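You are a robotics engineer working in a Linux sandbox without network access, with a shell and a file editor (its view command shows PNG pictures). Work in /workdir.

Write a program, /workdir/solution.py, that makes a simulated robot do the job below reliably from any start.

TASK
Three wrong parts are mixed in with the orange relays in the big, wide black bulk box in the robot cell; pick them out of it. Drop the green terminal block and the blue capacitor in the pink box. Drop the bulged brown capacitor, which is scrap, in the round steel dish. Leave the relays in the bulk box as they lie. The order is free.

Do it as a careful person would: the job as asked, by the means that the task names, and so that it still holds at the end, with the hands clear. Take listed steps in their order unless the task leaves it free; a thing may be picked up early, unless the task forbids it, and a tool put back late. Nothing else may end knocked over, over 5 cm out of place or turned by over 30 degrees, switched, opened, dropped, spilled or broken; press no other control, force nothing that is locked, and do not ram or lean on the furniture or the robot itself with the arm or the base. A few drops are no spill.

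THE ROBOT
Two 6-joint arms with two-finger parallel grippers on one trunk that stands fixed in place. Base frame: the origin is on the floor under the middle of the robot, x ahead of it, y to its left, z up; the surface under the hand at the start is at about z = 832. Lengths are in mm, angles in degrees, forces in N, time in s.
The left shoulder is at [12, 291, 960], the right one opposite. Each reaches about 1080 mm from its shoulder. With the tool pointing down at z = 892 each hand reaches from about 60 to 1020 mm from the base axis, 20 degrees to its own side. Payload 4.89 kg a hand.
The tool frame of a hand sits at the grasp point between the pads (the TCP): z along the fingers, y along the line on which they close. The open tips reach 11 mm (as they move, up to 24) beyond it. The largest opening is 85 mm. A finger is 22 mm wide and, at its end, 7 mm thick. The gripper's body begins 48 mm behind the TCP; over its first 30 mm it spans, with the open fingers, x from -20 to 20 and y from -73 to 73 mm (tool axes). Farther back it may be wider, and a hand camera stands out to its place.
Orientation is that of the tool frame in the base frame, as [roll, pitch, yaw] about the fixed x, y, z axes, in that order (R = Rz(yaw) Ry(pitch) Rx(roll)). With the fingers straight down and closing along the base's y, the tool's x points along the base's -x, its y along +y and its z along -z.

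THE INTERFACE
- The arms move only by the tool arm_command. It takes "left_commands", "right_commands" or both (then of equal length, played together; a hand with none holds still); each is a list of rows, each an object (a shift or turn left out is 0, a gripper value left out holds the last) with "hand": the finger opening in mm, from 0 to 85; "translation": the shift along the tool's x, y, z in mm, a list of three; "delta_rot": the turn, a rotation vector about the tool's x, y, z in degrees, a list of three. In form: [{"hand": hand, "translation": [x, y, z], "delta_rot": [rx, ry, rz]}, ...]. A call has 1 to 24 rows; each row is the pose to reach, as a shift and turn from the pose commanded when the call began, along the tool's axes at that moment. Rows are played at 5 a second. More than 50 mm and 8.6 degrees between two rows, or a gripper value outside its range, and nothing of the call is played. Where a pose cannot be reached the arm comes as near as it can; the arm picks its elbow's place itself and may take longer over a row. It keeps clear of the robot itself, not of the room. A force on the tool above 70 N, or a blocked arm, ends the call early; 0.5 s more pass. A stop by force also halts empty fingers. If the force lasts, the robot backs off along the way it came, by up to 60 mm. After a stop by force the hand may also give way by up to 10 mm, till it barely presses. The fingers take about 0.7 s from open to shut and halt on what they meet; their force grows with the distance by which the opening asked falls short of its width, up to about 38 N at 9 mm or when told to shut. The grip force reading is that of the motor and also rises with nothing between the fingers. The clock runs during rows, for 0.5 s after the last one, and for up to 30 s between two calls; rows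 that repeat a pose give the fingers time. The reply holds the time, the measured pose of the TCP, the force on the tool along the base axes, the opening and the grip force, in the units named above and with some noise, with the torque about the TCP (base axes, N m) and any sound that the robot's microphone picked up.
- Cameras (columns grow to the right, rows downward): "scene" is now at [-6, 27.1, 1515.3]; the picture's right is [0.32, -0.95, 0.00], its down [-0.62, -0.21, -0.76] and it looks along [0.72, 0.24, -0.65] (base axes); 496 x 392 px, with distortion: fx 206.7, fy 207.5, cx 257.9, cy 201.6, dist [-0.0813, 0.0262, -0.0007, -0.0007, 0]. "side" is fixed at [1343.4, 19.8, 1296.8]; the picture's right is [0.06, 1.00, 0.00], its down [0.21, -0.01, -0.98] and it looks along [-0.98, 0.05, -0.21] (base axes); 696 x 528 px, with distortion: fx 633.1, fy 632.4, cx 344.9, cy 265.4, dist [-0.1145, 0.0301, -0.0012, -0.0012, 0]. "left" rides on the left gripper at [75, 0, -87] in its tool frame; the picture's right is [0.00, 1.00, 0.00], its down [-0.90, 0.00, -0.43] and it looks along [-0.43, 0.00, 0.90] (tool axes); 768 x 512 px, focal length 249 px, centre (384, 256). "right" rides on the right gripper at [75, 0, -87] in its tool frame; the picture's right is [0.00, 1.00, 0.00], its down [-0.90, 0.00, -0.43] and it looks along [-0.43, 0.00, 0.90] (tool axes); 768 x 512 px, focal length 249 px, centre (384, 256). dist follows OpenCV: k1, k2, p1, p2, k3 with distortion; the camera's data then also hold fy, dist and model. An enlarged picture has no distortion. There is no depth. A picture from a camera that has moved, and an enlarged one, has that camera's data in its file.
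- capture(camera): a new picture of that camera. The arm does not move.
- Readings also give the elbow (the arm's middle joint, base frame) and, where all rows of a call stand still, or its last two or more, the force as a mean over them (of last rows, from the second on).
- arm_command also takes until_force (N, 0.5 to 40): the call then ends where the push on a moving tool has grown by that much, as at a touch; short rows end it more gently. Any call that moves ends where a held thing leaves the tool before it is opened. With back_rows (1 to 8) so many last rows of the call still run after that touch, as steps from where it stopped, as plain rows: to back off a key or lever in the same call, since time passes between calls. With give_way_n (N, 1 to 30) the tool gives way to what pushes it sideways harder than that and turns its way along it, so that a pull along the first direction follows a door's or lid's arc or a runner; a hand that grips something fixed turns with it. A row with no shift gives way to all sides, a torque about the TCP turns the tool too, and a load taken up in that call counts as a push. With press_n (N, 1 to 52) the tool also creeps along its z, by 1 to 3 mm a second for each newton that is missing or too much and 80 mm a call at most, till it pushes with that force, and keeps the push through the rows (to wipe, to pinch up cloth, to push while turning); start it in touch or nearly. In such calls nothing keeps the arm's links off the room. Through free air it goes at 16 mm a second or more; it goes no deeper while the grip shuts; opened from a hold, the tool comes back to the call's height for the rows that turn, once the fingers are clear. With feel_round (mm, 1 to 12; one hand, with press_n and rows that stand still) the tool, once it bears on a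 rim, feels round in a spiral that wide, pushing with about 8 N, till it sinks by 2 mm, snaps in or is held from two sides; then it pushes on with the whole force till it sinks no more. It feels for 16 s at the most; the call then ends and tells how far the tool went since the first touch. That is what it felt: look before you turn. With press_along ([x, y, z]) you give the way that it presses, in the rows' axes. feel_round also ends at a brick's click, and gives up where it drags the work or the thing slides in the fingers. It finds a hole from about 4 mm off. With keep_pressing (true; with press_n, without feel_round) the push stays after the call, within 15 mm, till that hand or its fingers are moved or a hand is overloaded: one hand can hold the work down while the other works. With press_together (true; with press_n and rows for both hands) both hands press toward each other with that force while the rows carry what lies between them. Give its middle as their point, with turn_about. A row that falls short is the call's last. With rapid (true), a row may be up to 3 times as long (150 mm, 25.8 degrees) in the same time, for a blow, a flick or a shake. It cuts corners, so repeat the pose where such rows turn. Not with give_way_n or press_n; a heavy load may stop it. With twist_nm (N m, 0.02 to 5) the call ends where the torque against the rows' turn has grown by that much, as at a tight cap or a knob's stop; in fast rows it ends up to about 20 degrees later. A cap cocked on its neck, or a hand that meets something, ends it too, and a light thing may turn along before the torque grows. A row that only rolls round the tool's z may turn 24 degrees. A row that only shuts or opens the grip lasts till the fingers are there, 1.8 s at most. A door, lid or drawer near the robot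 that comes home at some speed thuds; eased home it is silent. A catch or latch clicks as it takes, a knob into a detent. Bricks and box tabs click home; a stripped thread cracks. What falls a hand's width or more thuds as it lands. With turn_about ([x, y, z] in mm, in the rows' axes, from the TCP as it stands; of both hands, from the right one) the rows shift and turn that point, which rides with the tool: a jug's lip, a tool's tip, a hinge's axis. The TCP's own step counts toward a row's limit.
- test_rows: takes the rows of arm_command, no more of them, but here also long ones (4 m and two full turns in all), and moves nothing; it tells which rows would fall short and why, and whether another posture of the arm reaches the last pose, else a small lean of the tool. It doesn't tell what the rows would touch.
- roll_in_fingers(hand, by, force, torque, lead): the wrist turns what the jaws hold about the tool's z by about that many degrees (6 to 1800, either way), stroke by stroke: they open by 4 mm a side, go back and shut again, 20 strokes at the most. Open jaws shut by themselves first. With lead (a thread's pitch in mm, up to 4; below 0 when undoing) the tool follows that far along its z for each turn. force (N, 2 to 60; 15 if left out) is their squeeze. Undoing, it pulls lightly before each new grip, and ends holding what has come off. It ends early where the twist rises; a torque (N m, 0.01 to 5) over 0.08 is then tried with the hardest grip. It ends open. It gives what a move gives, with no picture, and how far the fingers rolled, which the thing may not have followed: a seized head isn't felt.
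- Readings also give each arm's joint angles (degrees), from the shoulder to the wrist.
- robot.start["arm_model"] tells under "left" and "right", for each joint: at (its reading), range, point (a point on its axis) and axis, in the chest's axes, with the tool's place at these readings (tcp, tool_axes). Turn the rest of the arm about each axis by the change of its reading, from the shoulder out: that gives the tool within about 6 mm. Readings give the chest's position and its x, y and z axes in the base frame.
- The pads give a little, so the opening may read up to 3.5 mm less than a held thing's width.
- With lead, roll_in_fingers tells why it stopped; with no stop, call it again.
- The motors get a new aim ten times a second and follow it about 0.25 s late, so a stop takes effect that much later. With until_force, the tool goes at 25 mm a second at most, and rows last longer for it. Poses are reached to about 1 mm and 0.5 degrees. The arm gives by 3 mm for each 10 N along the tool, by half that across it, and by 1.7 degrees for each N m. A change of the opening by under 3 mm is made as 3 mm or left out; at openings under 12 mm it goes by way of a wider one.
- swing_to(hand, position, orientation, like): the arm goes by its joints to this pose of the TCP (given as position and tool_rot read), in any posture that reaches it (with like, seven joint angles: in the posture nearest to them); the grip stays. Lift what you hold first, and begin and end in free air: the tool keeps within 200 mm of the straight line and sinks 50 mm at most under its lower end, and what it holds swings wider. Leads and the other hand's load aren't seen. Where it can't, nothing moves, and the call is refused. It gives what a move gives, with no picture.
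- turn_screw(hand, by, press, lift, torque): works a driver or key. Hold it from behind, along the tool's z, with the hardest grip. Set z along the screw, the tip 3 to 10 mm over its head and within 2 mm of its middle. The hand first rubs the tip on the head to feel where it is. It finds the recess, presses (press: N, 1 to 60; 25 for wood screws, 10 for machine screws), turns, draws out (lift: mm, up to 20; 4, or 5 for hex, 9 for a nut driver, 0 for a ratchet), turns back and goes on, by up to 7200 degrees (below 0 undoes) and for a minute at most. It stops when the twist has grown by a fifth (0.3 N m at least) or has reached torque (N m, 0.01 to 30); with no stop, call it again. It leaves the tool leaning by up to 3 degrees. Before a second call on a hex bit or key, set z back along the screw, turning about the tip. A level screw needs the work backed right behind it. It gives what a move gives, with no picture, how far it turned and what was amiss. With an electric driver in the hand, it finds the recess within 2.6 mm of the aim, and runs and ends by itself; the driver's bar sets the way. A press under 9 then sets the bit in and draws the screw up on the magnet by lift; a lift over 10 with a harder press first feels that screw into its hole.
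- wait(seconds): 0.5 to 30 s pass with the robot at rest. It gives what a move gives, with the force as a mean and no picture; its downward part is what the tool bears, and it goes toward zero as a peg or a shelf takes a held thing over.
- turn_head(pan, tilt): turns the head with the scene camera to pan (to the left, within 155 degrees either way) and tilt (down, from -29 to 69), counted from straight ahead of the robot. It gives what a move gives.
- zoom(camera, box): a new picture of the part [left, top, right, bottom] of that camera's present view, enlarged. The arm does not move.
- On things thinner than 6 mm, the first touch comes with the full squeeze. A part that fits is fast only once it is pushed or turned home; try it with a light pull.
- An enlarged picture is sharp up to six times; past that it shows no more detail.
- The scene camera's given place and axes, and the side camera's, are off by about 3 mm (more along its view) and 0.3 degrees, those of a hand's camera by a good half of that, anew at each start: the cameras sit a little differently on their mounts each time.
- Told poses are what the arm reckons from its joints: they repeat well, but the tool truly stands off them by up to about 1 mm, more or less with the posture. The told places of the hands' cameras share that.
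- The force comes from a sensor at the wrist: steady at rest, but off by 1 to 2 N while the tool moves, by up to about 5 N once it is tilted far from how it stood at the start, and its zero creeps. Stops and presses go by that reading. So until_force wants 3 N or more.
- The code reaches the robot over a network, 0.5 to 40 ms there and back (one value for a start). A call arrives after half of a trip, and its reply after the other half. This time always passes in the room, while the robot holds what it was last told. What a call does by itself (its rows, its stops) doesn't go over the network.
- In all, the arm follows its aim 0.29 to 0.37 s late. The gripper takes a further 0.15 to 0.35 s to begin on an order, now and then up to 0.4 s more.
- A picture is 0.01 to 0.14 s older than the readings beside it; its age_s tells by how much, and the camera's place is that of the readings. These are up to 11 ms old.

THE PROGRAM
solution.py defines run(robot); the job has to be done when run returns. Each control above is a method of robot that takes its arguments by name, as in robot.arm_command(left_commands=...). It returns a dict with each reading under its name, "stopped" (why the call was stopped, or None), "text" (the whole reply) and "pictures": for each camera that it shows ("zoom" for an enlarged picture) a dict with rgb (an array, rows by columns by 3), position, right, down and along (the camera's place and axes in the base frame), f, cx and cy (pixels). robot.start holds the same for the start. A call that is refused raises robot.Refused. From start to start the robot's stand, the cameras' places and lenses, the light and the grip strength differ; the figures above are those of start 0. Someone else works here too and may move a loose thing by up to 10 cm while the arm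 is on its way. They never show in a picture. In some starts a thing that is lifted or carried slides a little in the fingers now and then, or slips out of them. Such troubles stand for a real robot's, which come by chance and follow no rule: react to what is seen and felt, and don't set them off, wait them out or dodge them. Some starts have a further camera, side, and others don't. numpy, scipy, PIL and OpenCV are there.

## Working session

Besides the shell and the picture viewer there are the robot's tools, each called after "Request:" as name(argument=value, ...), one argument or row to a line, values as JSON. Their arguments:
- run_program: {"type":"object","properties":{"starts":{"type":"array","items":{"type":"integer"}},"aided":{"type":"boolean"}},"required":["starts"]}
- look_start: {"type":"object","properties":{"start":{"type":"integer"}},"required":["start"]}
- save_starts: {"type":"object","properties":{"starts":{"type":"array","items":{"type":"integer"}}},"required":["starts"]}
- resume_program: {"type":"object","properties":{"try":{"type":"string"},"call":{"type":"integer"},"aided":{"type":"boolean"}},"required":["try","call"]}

Start 0 reads:
time_s: 0.0
left_position: [348.2, 171.0, 1288.6]
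left_tool_rot: [-180.0, 0.1, -179.9]
left_force: [0.0, 0.0, 0.0]
left_wrist_torque: [0.0, 0.0, 0.0]
left_gripper_width: 85.2
left_gripper_force: 0.1
left_joint angles: [20.3, -13.9, 0.0, 80.1, 66.3, 90.0, 20.3]
left_elbow: [-39.1, 449.0, 1372.9]
right_position: [422.2, -215.6, 1251.6]
right_tool_rot: [180.0, 0.0, -179.9]
right_force: [0.0, 0.0, 0.0]
right_wrist_torque: [0.0, 0.0, 0.0]
right_gripper_width: 85.2
right_gripper_force: 0.1
right_joint angles: [10.6, -11.0, 0.0, 83.7, 72.7, 90.0, 10.6]
right_elbow: [-21.1, -428.0, 1377.1]
chest position: [0.2, -0.1, 960.0]
chest axes: [[1.0, 0.0004, 0.0], [-0.0004, 1.0, 0.0], [0.0, 0.0, 1.0]]
head pan, tilt: [18.8, 40.7]
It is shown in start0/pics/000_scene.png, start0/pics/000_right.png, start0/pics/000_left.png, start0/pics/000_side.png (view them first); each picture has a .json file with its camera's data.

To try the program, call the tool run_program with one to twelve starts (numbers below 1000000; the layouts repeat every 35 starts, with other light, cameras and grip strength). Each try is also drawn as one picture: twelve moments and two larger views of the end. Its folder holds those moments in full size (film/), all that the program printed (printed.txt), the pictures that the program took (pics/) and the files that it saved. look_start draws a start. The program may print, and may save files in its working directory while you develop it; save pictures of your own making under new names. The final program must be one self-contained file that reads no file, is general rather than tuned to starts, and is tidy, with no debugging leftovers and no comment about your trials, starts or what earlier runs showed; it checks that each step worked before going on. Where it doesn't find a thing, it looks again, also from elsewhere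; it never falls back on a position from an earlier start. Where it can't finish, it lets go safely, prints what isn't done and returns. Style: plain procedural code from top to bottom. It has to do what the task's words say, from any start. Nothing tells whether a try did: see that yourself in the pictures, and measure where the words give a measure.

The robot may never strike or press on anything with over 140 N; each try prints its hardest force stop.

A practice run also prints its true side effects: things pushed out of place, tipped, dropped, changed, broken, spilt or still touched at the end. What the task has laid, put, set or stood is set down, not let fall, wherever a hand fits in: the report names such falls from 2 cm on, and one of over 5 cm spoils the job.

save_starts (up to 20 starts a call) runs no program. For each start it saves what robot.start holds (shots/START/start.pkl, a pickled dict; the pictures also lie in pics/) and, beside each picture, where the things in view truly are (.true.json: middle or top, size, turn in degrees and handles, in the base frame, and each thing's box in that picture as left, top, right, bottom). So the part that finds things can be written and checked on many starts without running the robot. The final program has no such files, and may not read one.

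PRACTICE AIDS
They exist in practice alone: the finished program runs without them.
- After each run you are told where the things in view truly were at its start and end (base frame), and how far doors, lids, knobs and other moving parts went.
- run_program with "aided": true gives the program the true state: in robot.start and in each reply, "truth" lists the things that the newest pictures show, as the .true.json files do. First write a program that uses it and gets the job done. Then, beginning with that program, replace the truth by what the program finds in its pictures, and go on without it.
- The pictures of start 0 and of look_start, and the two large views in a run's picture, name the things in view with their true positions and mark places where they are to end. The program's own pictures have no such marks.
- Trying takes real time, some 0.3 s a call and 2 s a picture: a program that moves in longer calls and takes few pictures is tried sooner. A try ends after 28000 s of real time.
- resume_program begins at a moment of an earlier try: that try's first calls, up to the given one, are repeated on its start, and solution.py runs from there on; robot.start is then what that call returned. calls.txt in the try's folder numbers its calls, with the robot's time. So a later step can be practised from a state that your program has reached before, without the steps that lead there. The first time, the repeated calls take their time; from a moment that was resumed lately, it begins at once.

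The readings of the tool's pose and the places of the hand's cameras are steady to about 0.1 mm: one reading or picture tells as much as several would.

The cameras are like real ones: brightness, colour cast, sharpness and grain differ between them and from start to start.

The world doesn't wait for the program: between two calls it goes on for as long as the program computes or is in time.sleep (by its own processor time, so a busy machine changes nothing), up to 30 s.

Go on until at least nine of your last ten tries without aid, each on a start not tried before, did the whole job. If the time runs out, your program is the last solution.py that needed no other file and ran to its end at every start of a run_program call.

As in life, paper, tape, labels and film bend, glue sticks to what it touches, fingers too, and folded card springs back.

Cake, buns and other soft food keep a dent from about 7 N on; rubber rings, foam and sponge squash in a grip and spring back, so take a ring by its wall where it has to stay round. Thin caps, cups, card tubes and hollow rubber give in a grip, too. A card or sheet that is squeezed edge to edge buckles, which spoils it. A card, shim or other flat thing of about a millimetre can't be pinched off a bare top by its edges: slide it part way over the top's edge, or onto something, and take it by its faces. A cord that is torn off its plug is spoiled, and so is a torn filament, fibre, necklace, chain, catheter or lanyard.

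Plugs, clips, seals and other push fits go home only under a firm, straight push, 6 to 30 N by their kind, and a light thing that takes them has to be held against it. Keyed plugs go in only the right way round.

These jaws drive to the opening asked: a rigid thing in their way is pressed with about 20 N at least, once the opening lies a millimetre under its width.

```bash
cd /workdir; ls -laR . | head -50; cat start0/pics/*.json; nproc; python3 -c "import cv2, scipy, numpy; print(cv2.__version__, scipy.__version__, numpy.__version__)"; pip list 2>/dev/null
```

```text
.:
total 16
drwxr-xr-x  4 agent agent 4096 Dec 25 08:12 .
drwxr-xr-x 22 root  root  4096 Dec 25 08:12 ..
drwxr-xr-x  2 agent agent 4096 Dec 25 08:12 pics
drwxr-xr-x  3 agent agent 4096 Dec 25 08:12 start0

./pics:
total 8
drwxr-xr-x 2 agent agent 4096 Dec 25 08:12 .
drwxr-xr-x 4 agent agent 4096 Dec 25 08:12 ..

./start0:
total 12
drwxr-xr-x 3 agent agent 4096 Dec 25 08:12 .
drwxr-xr-x 4 agent agent 4096 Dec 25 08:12 ..
drwxr-xr-x 2 agent agent 4096 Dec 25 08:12 pics

./start0/pics:
total 2004
drwxr-xr-x 2 agent agent   4096 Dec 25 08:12 .
drwxr-xr-x 3 agent agent   4096 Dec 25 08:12 ..
-rw-r--r-- 1 agent agent    193 Jan  1  1970 000_left.json
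-rw-r--r-- 1 agent agent 534276 Jan  1  1970 000_left.png
-rw-r--r-- 1 agent agent    193 Jan  1  1970 000_right.json
-rw-r--r-- 1 agent agent 586093 Jan  1  1970 000_right.png
-rw-r--r-- 1 agent agent    272 Jan  1  1970 000_scene.json
-rw-r--r-- 1 agent agent 363086 Jan  1  1970 000_scene.png
-rw-r--r-- 1 agent agent    274 Jan  1  1970 000_side.json
-rw-r--r-- 1 agent agent 532662 Jan  1  1970 000_side.png
{"position": [272.9, 171.4, 1375.6], "right": [-0.0006, 1.0, 0.0011], "down": [0.9025, 0.0001, 0.4308], "along": [0.4308, 0.0013, -0.9025], "f": 249.3, "cx": 384.0, "cy": 256.0, "age_s": 0.048}{"position": [346.7, -215.3, 1339.2], "right": [-0.0007, 1.0, 0.0007], "down": [0.9027, 0.0003, 0.4304], "along": [0.4304, 0.0009, -0.9027], "f": 249.3, "cx": 384.0, "cy": 256.0, "age_s": 0.03}{"position": [-6.0, 27.1, 1515.3], "right": [0.3218, -0.9468, 0.0], "down": [-0.6172, -0.2098, -0.7583], "along": [0.718, 0.244, -0.6519], "f": 206.7, "cx": 257.9, "cy": 201.6, "fy": 207.5, "dist": [-0.0813, 0.0262, -0.0007, -0.0007, 0], "model": "radial", "age_s": 0.049}{"position": [1343.4, 19.8, 1296.8], "right": [0.056, 0.9984, 0.0], "down": [0.2069, -0.0116, -0.9783], "along": [-0.9768, 0.0548, -0.2072], "f": 633.1, "cx": 344.9, "cy": 265.4, "fy": 632.4, "dist": [-0.1145, 0.0301, -0.0012, -0.0012, 0], "model": "radial", "age_s": 0.046}2
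4.12.0 1.16.1 2.3.5
```

View /workdir/start0/pics/000_scene.png

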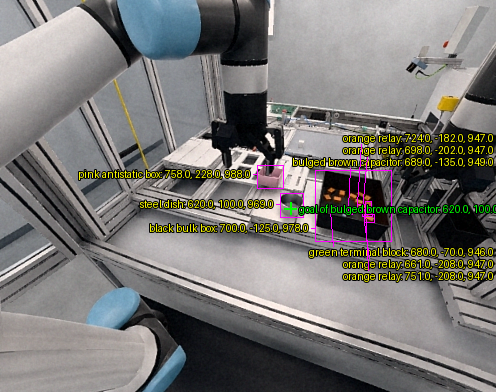

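View /workdir/start0/pics/000_right.png

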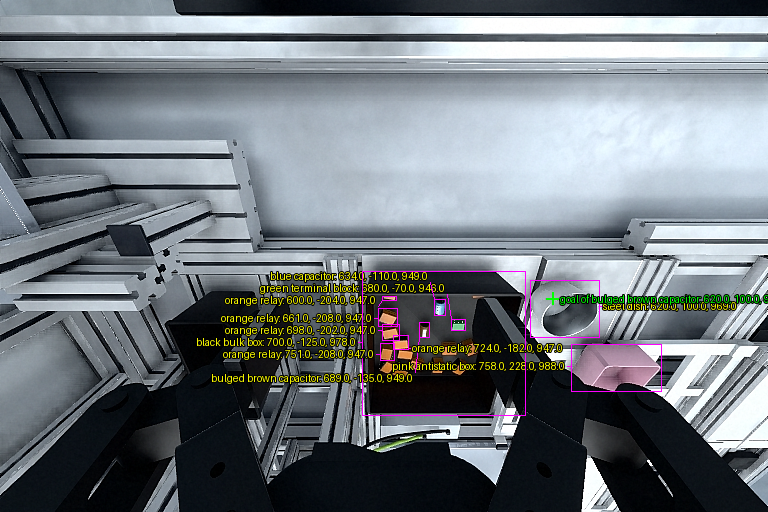

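View /workdir/start0/pics/000_left.png

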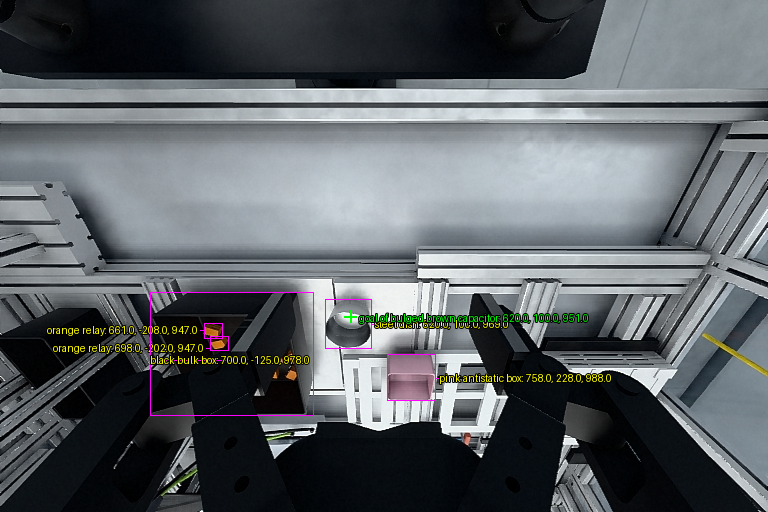

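View /workdir/start0/pics/000_side.png

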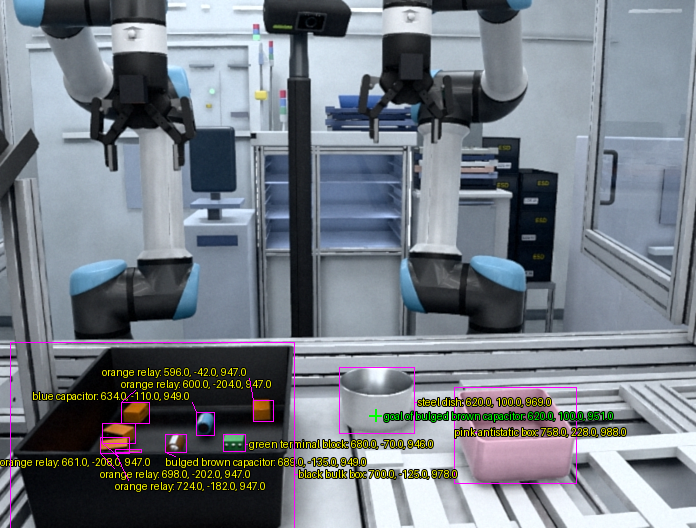

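Request:
save_starts(
  starts=[0,1,2,3,4,5,6,7,8,9,10,11,12,13,14,15,16,17,18,19],
)

```text
shots/0: start.pkl, pics/000_scene.true.json, pics/000_right.true.json, pics/000_left.true.json, pics/000_side.true.json
shots/1: start.pkl, pics/000_scene.true.json, pics/000_right.true.json, pics/000_left.true.json, pics/000_side.true.json
shots/2: start.pkl, pics/000_scene.true.json, pics/000_right.true.json, pics/000_left.true.json, pics/000_side.true.json
shots/3: start.pkl, pics/000_scene.true.json, pics/000_right.true.json, pics/000_left.true.json, pics/000_side.true.json
shots/4: start.pkl, pics/000_scene.true.json, pics/000_right.true.json, pics/000_left.true.json, pics/000_side.true.json
shots/5: start.pkl, pics/000_scene.true.json, pics/000_right.true.json, pics/000_left.true.json, pics/000_side.true.json
shots/6: start.pkl, pics/000_scene.true.json, pics/000_right.true.json, pics/000_left.true.json, pics/000_side.true.json
shots/7: start.pkl, pics/000_scene.true.json, pics/000_right.true.json, pics/000_left.true.json, pics/000_side.true.json
shots/8: start.pkl, pics/000_scene.true.json, pics/000_right.true.json, pics/000_left.true.json, pics/000_side.true.json
shots/9: start.pkl, pics/000_scene.true.json, pics/000_right.true.json, pics/000_left.true.json, pics/000_side.true.json
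shots/10: start.pkl, pics/000_scene.true.json, pics/000_right.true.json, pics/000_left.true.json, pics/000_side.true.json
shots/11: start.pkl, pics/000_scene.true.json, pics/000_right.true.json, pics/000_left.true.json, pics/000_side.true.json
shots/12: start.pkl, pics/000_scene.true.json, pics/000_right.true.json, pics/000_left.true.json, pics/000_side.true.json
shots/13: start.pkl, pics/000_scene.true.json, pics/000_right.true.json, pics/000_left.true.json, pics/000_side.true.json
shots/14: start.pkl, pics/000_scene.true.json, pics/000_right.true.json, pics/000_left.true.json, pics/000_side.true.json
shots/15: start.pkl, pics/000_scene.true.json, pics/000_right.true.json, pics/000_left.true.json, pics/000_side.true.json
shots/16: start.pkl, pics/000_scene.true.json, pics/000_right.true.json, pics/000_left.true.json, pics/000_side.true.json
shots/17: start.pkl, pics/000_scene.true.json, pics/000_right.true.json, pics/000_left.true.json, pics/000_side.true.json
shots/18: start.pkl, pics/000_scene.true.json, pics/000_right.true.json, pics/000_left.true.json, pics/000_side.true.json
shots/19: start.pkl, pics/000_scene.true.json, pics/000_right.true.json, pics/000_left.true.json, pics/000_side.true.json
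```

```bash
cd /workdir; ls shots/0 shots/0/pics; cat shots/0/pics/000_right.true.json; echo; python3 -c "
import pickle
d=pickle.load(open('shots/0/start.pkl','rb'))
for k,v in d.items():
    if k=='pictures':
        for c,p in v.items(): print(c,{a:(b if a!='rgb' else b.shape) for a,b in p.items()})
    else: print(k,':',v)
"
```

```text
shots/0:
pics
start.pkl

shots/0/pics:
000_left.json
000_left.png
000_left.true.json
000_right.json
000_right.png
000_right.true.json
000_scene.json
000_scene.png
000_scene.true.json
000_side.json
000_side.png
000_side.true.json
{"time_s": 0.0, "things": [{"name": "green terminal block", "centre": [680.0, -70.0, 946.0], "size": [23.0, 13.0, 20.0], "yaw": 90.0, "tilt": 90, "foot_top_z": [940.0, 953.0], "box": [451, 319, 465, 330]}, {"name": "pink antistatic box", "centre": [758.0, 228.0, 988.0], "size": [100.0, 100.0, 50.0], "yaw": 90.0, "tilt": 6, "foot_top_z": [957.0, 1019.0], "box": [571, 344, 661, 391]}, {"name": "blue capacitor", "centre": [634.0, -110.0, 949.0], "size": [18.0, 18.0, 28.0], "yaw": 90.0, "tilt": 90, "foot_top_z": [938.0, 960.0], "box": [434, 299, 445, 315]}, {"name": "bulged brown capacitor", "centre": [689.0, -135.0, 949.0], "size": [18.0, 18.0, 28.0], "yaw": 90.0, "tilt": 90, "foot_top_z": [938.0, 960.0], "box": [419, 322, 429, 337]}, {"name": "steel dish", "centre": [620.0, 100.0, 969.0], "size": [92.0, 90.0, 50.0], "yaw": 90.0, "tilt": 0, "foot_top_z": [944.0, 994.0], "box": [530, 280, 599, 337]}, {"name": "orange relay", "centre": [600.0, -204.0, 947.0], "size": [29.0, 15.0, 24.0], "yaw": 171.0, "tilt": 90, "foot_top_z": [940.0, 955.0], "box": [382, 296, 396, 300]}, {"name": "orange relay", "centre": [661.0, -208.0, 947.0], "size": [29.0, 15.0, 24.0], "yaw": -113.0, "tilt": 90, "foot_top_z": [940.0, 955.0],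 "box": [378, 308, 397, 326]}, {"name": "orange relay", "centre": [596.0, -42.0, 947.0], "size": [29.0, 15.0, 24.0], "yaw": 4.0, "tilt": 90, "foot_top_z": [940.0, 955.0]}, {"name": "orange relay", "centre": [698.0, -202.0, 947.0], "size": [29.0, 15.0, 24.0], "yaw": -75.0, "tilt": 90, "foot_top_z": [940.0, 955.0], "box": [382, 324, 399, 340]}, {"name": "black bulk box", "centre": [700.0, -125.0, 978.0], "size": [240.0, 280.0, 85.0], "yaw": 90.0, "tilt": 0, "foot_top_z": [936.0, 1021.0], "box": [362, 271, 525, 415]}, {"name": "orange relay", "centre": [724.0, -182.0, 947.0], "size": [29.0, 15.0, 24.0], "yaw": 96.0, "tilt": 90, "foot_top_z": [940.0, 955.0], "box": [393, 335, 408, 349]}, {"name": "orange relay", "centre": [751.0, -208.0, 947.0], "size": [29.0, 15.0, 24.0], "yaw": -11.0, "tilt": 90, "foot_top_z": [940.0, 955.0], "box": [380, 343, 394, 360]}]}
stopped : None
text : time_s: 0.0
left_position: [348.2, 171.0, 1288.6]
left_tool_rot: [-180.0, 0.1, -179.9]
left_force: [0.0, 0.0, 0.0]
left_wrist_torque: [0.0, 0.0, 0.0]
left_gripper_width: 85.2
left_gripper_force: 0.1
left_joint angles: [20.3, -13.9, 0.0, 80.1, 66.3, 90.0, 20.3]
left_elbow: [-39.1, 449.0, 1372.9]
right_position: [422.2, -215.6, 1251.6]
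right_tool_rot: [180.0, 0.0, -179.9]
right_force: [0.0, 0.0, 0.0]
right_wrist_torque: [0.0, 0.0, 0.0]
right_gripper_width: 85.2
right_gripper_force: 0.1
right_joint angles: [10.6, -11.0, 0.0, 83.7, 72.7, 90.0, 10.6]
right_elbow: [-21.1, -428.0, 1377.1]
chest position: [0.2, -0.1, 960.0]
chest axes: [[1.0, 0.0004, 0.0], [-0.0004, 1.0, 0.0], [0.0, 0.0, 1.0]]
head pan, tilt: [18.8, 40.7]
time_s : 0.0
left_position : [348.2, 171.0, 1288.6]
left_tool_rot : [-180.0, 0.1, -179.9]
left_force : [0.0, 0.0, 0.0]
left_wrist_torque : [0.0, 0.0, 0.0]
left_gripper_width : 85.2
left_gripper_force : 0.1
left_joint angles : [20.3, -13.9, 0.0, 80.1, 66.3, 90.0, 20.3]
left_elbow : [-39.1, 449.0, 1372.9]
right_position : [422.2, -215.6, 1251.6]
right_tool_rot : [180.0, 0.0, -179.9]
right_force : [0.0, 0.0, 0.0]
right_wrist_torque : [0.0, 0.0, 0.0]
right_gripper_width : 85.2
right_gripper_force : 0.1
right_joint angles : [10.6, -11.0, 0.0, 83.7, 72.7, 90.0, 10.6]
right_elbow : [-21.1, -428.0, 1377.1]
chest position : [0.2, -0.1, 960.0]
chest axes : [[1.0, 0.0004, 0.0], [-0.0004, 1.0, 0.0], [0.0, 0.0, 1.0]]
head pan, tilt : [18.8, 40.7]
scene {'position': array([  -6. ,   27.1, 1515.3]), 'right': array([ 0.3218, -0.9468,  0.    ]), 'down': array([-0.6172, -0.2098, -0.7583]), 'along': array([ 0.718 ,  0.244 , -0.6519]), 'f': 206.7, 'cx': 257.9, 'cy': 201.6, 'fy': 207.5, 'dist': array([-0.0813,  0.0262, -0.0007, -0.0007,  0.    ]), 'model': 'radial', 'age_s': 0.049, 'rgb': (392, 496, 3)}
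right {'position': array([ 346.7, -215.3, 1339.2]), 'right': array([-7.e-04,  1.e+00,  7.e-04]), 'down': array([9.027e-01, 3.000e-04, 4.304e-01]), 'along': array([ 4.304e-01,  9.000e-04, -9.027e-01]), 'f': 249.3, 'cx': 384.0, 'cy': 256.0, 'age_s': 0.03, 'rgb': (512, 768, 3)}
left {'position': array([ 272.9,  171.4, 1375.6]), 'right': array([-6.0e-04,  1.0e+00,  1.1e-03]), 'down': array([9.025e-01, 1.000e-04, 4.308e-01]), 'along': array([ 0.4308,  0.0013, -0.9025]), 'f': 249.3, 'cx': 384.0, 'cy': 256.0, 'age_s': 0.048, 'rgb': (512, 768, 3)}
side {'position': array([1343.4,   19.8, 1296.8]), 'right': array([0.056 , 0.9984, 0.    ]), 'down': array([ 0.2069, -0.0116, -0.9783]), 'along': array([-0.9768,  0.0548, -0.2072]), 'f': 633.1, 'cx': 344.9, 'cy': 265.4, 'fy': 632.4, 'dist': array([-0.1145,  0.0301, -0.0012, -0.0012,  0.    ]), 'model': 'radial', 'age_s': 0.046, 'rgb': (528, 696, 3)}
arm_model : {'left': {'at': [20.26, -13.92, 0.0, 80.14, 66.26, 90.04, 20.31], 'range': [[-170.0, 170.0], [-95.0, 112.0], [0.0, 0.0], [2.0, 164.0], [-66.0, 273.0], [-170.0, 170.0], [-175.0, 175.0]], 'point': [[60.0, 420.0, 0.0], [12.2, 290.5, 0.0], [12.2, 290.5, 0.0], [-38.3, 448.8, 412.5], [298.2, 324.6, 570.6], [254.2, 205.5, 570.6], [348.1, 170.9, 470.7]], 'axis': [[0.0, 0.0, -1.0], [0.3463, 0.9381, 0.0], [0.0, 0.0, 0.0], [0.3463, 0.9381, 0.0], [-0.3463, -0.9381, 0.0], [0.9381, -0.3463, 0.0008], [-0.001, -0.0004, 1.0]], 'slides': [False, False, False, False, False, False, False], 'tcp': [348.2, 170.9, 328.6], 'tool_axes': [[-1.0, -0.0008, -0.001], [-0.0008, 1.0, 0.0004], [0.001, 0.0004, -1.0]]}, 'right': {'at': [10.63, -10.98, 0.0, 83.7, 72.75, 90.01, 10.59], 'range': [[-170.0, 170.0], [-95.0, 112.0], [0.0, 0.0], [2.0, 164.0], [-66.0, 273.0], [-170.0, 170.0], [-175.0, 175.0]], 'point': [[60.0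, -420.0, 0.0], [34.5, -284.4, 0.0], [34.5, -284.4, 0.0], [-20.8, -428.1, 417.2], [347.0, -359.0, 533.7], [323.6, -234.2, 533.7], [421.9, -215.7, 433.7]], 'axis': [[0.0, 0.0, 1.0], [-0.1845, 0.9828, 0.0], [0.0, 0.0, 0.0], [-0.1845, 0.9828, 0.0], [0.1845, -0.9828, 0.0], [-0.9828, -0.1845, -0.0005], [0.0005, -0.0001, -1.0]], 'slides': [False, False, False, False, False, False, False], 'tcp': [422.0, -215.8, 291.7], 'tool_axes': [[-1.0, -0.0007, -0.0005], [-0.0007, 1.0, -0.0001], [0.0005, -0.0001, -1.0]]}}
```

Request:
save_starts(
  starts=[20,21,22,23,24,25,26,27,28,29,30,31,32,33,34],
)

```text
shots/20: start.pkl, pics/000_scene.true.json, pics/000_right.true.json, pics/000_left.true.json, pics/000_side.true.json
shots/21: start.pkl, pics/000_scene.true.json, pics/000_right.true.json, pics/000_left.true.json, pics/000_side.true.json
shots/22: start.pkl, pics/000_scene.true.json, pics/000_right.true.json, pics/000_left.true.json, pics/000_side.true.json
shots/23: start.pkl, pics/000_scene.true.json, pics/000_right.true.json, pics/000_left.true.json, pics/000_side.true.json
shots/24: start.pkl, pics/000_scene.true.json, pics/000_right.true.json, pics/000_left.true.json, pics/000_side.true.json
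shots/25: start.pkl, pics/000_scene.true.json, pics/000_right.true.json, pics/000_left.true.json, pics/000_side.true.json
shots/26: start.pkl, pics/000_scene.true.json, pics/000_right.true.json, pics/000_left.true.json, pics/000_side.true.json
shots/27: start.pkl, pics/000_scene.true.json, pics/000_right.true.json, pics/000_left.true.json, pics/000_side.true.json
shots/28: start.pkl, pics/000_scene.true.json, pics/000_right.true.json, pics/000_left.true.json, pics/000_side.true.json
shots/29: start.pkl, pics/000_scene.true.json, pics/000_right.true.json, pics/000_left.true.json, pics/000_side.true.json
shots/30: start.pkl, pics/000_scene.true.json, pics/000_right.true.json, pics/000_left.true.json, pics/000_side.true.json
shots/31: start.pkl, pics/000_scene.true.json, pics/000_right.true.json, pics/000_left.true.json, pics/000_side.true.json
shots/32: start.pkl, pics/000_scene.true.json, pics/000_right.true.json, pics/000_left.true.json, pics/000_side.true.json
shots/33: start.pkl, pics/000_scene.true.json, pics/000_right.true.json, pics/000_left.true.json, pics/000_side.true.json
shots/34: start.pkl, pics/000_scene.true.json, pics/000_right.true.json, pics/000_left.true.json, pics/000_side.true.json
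```

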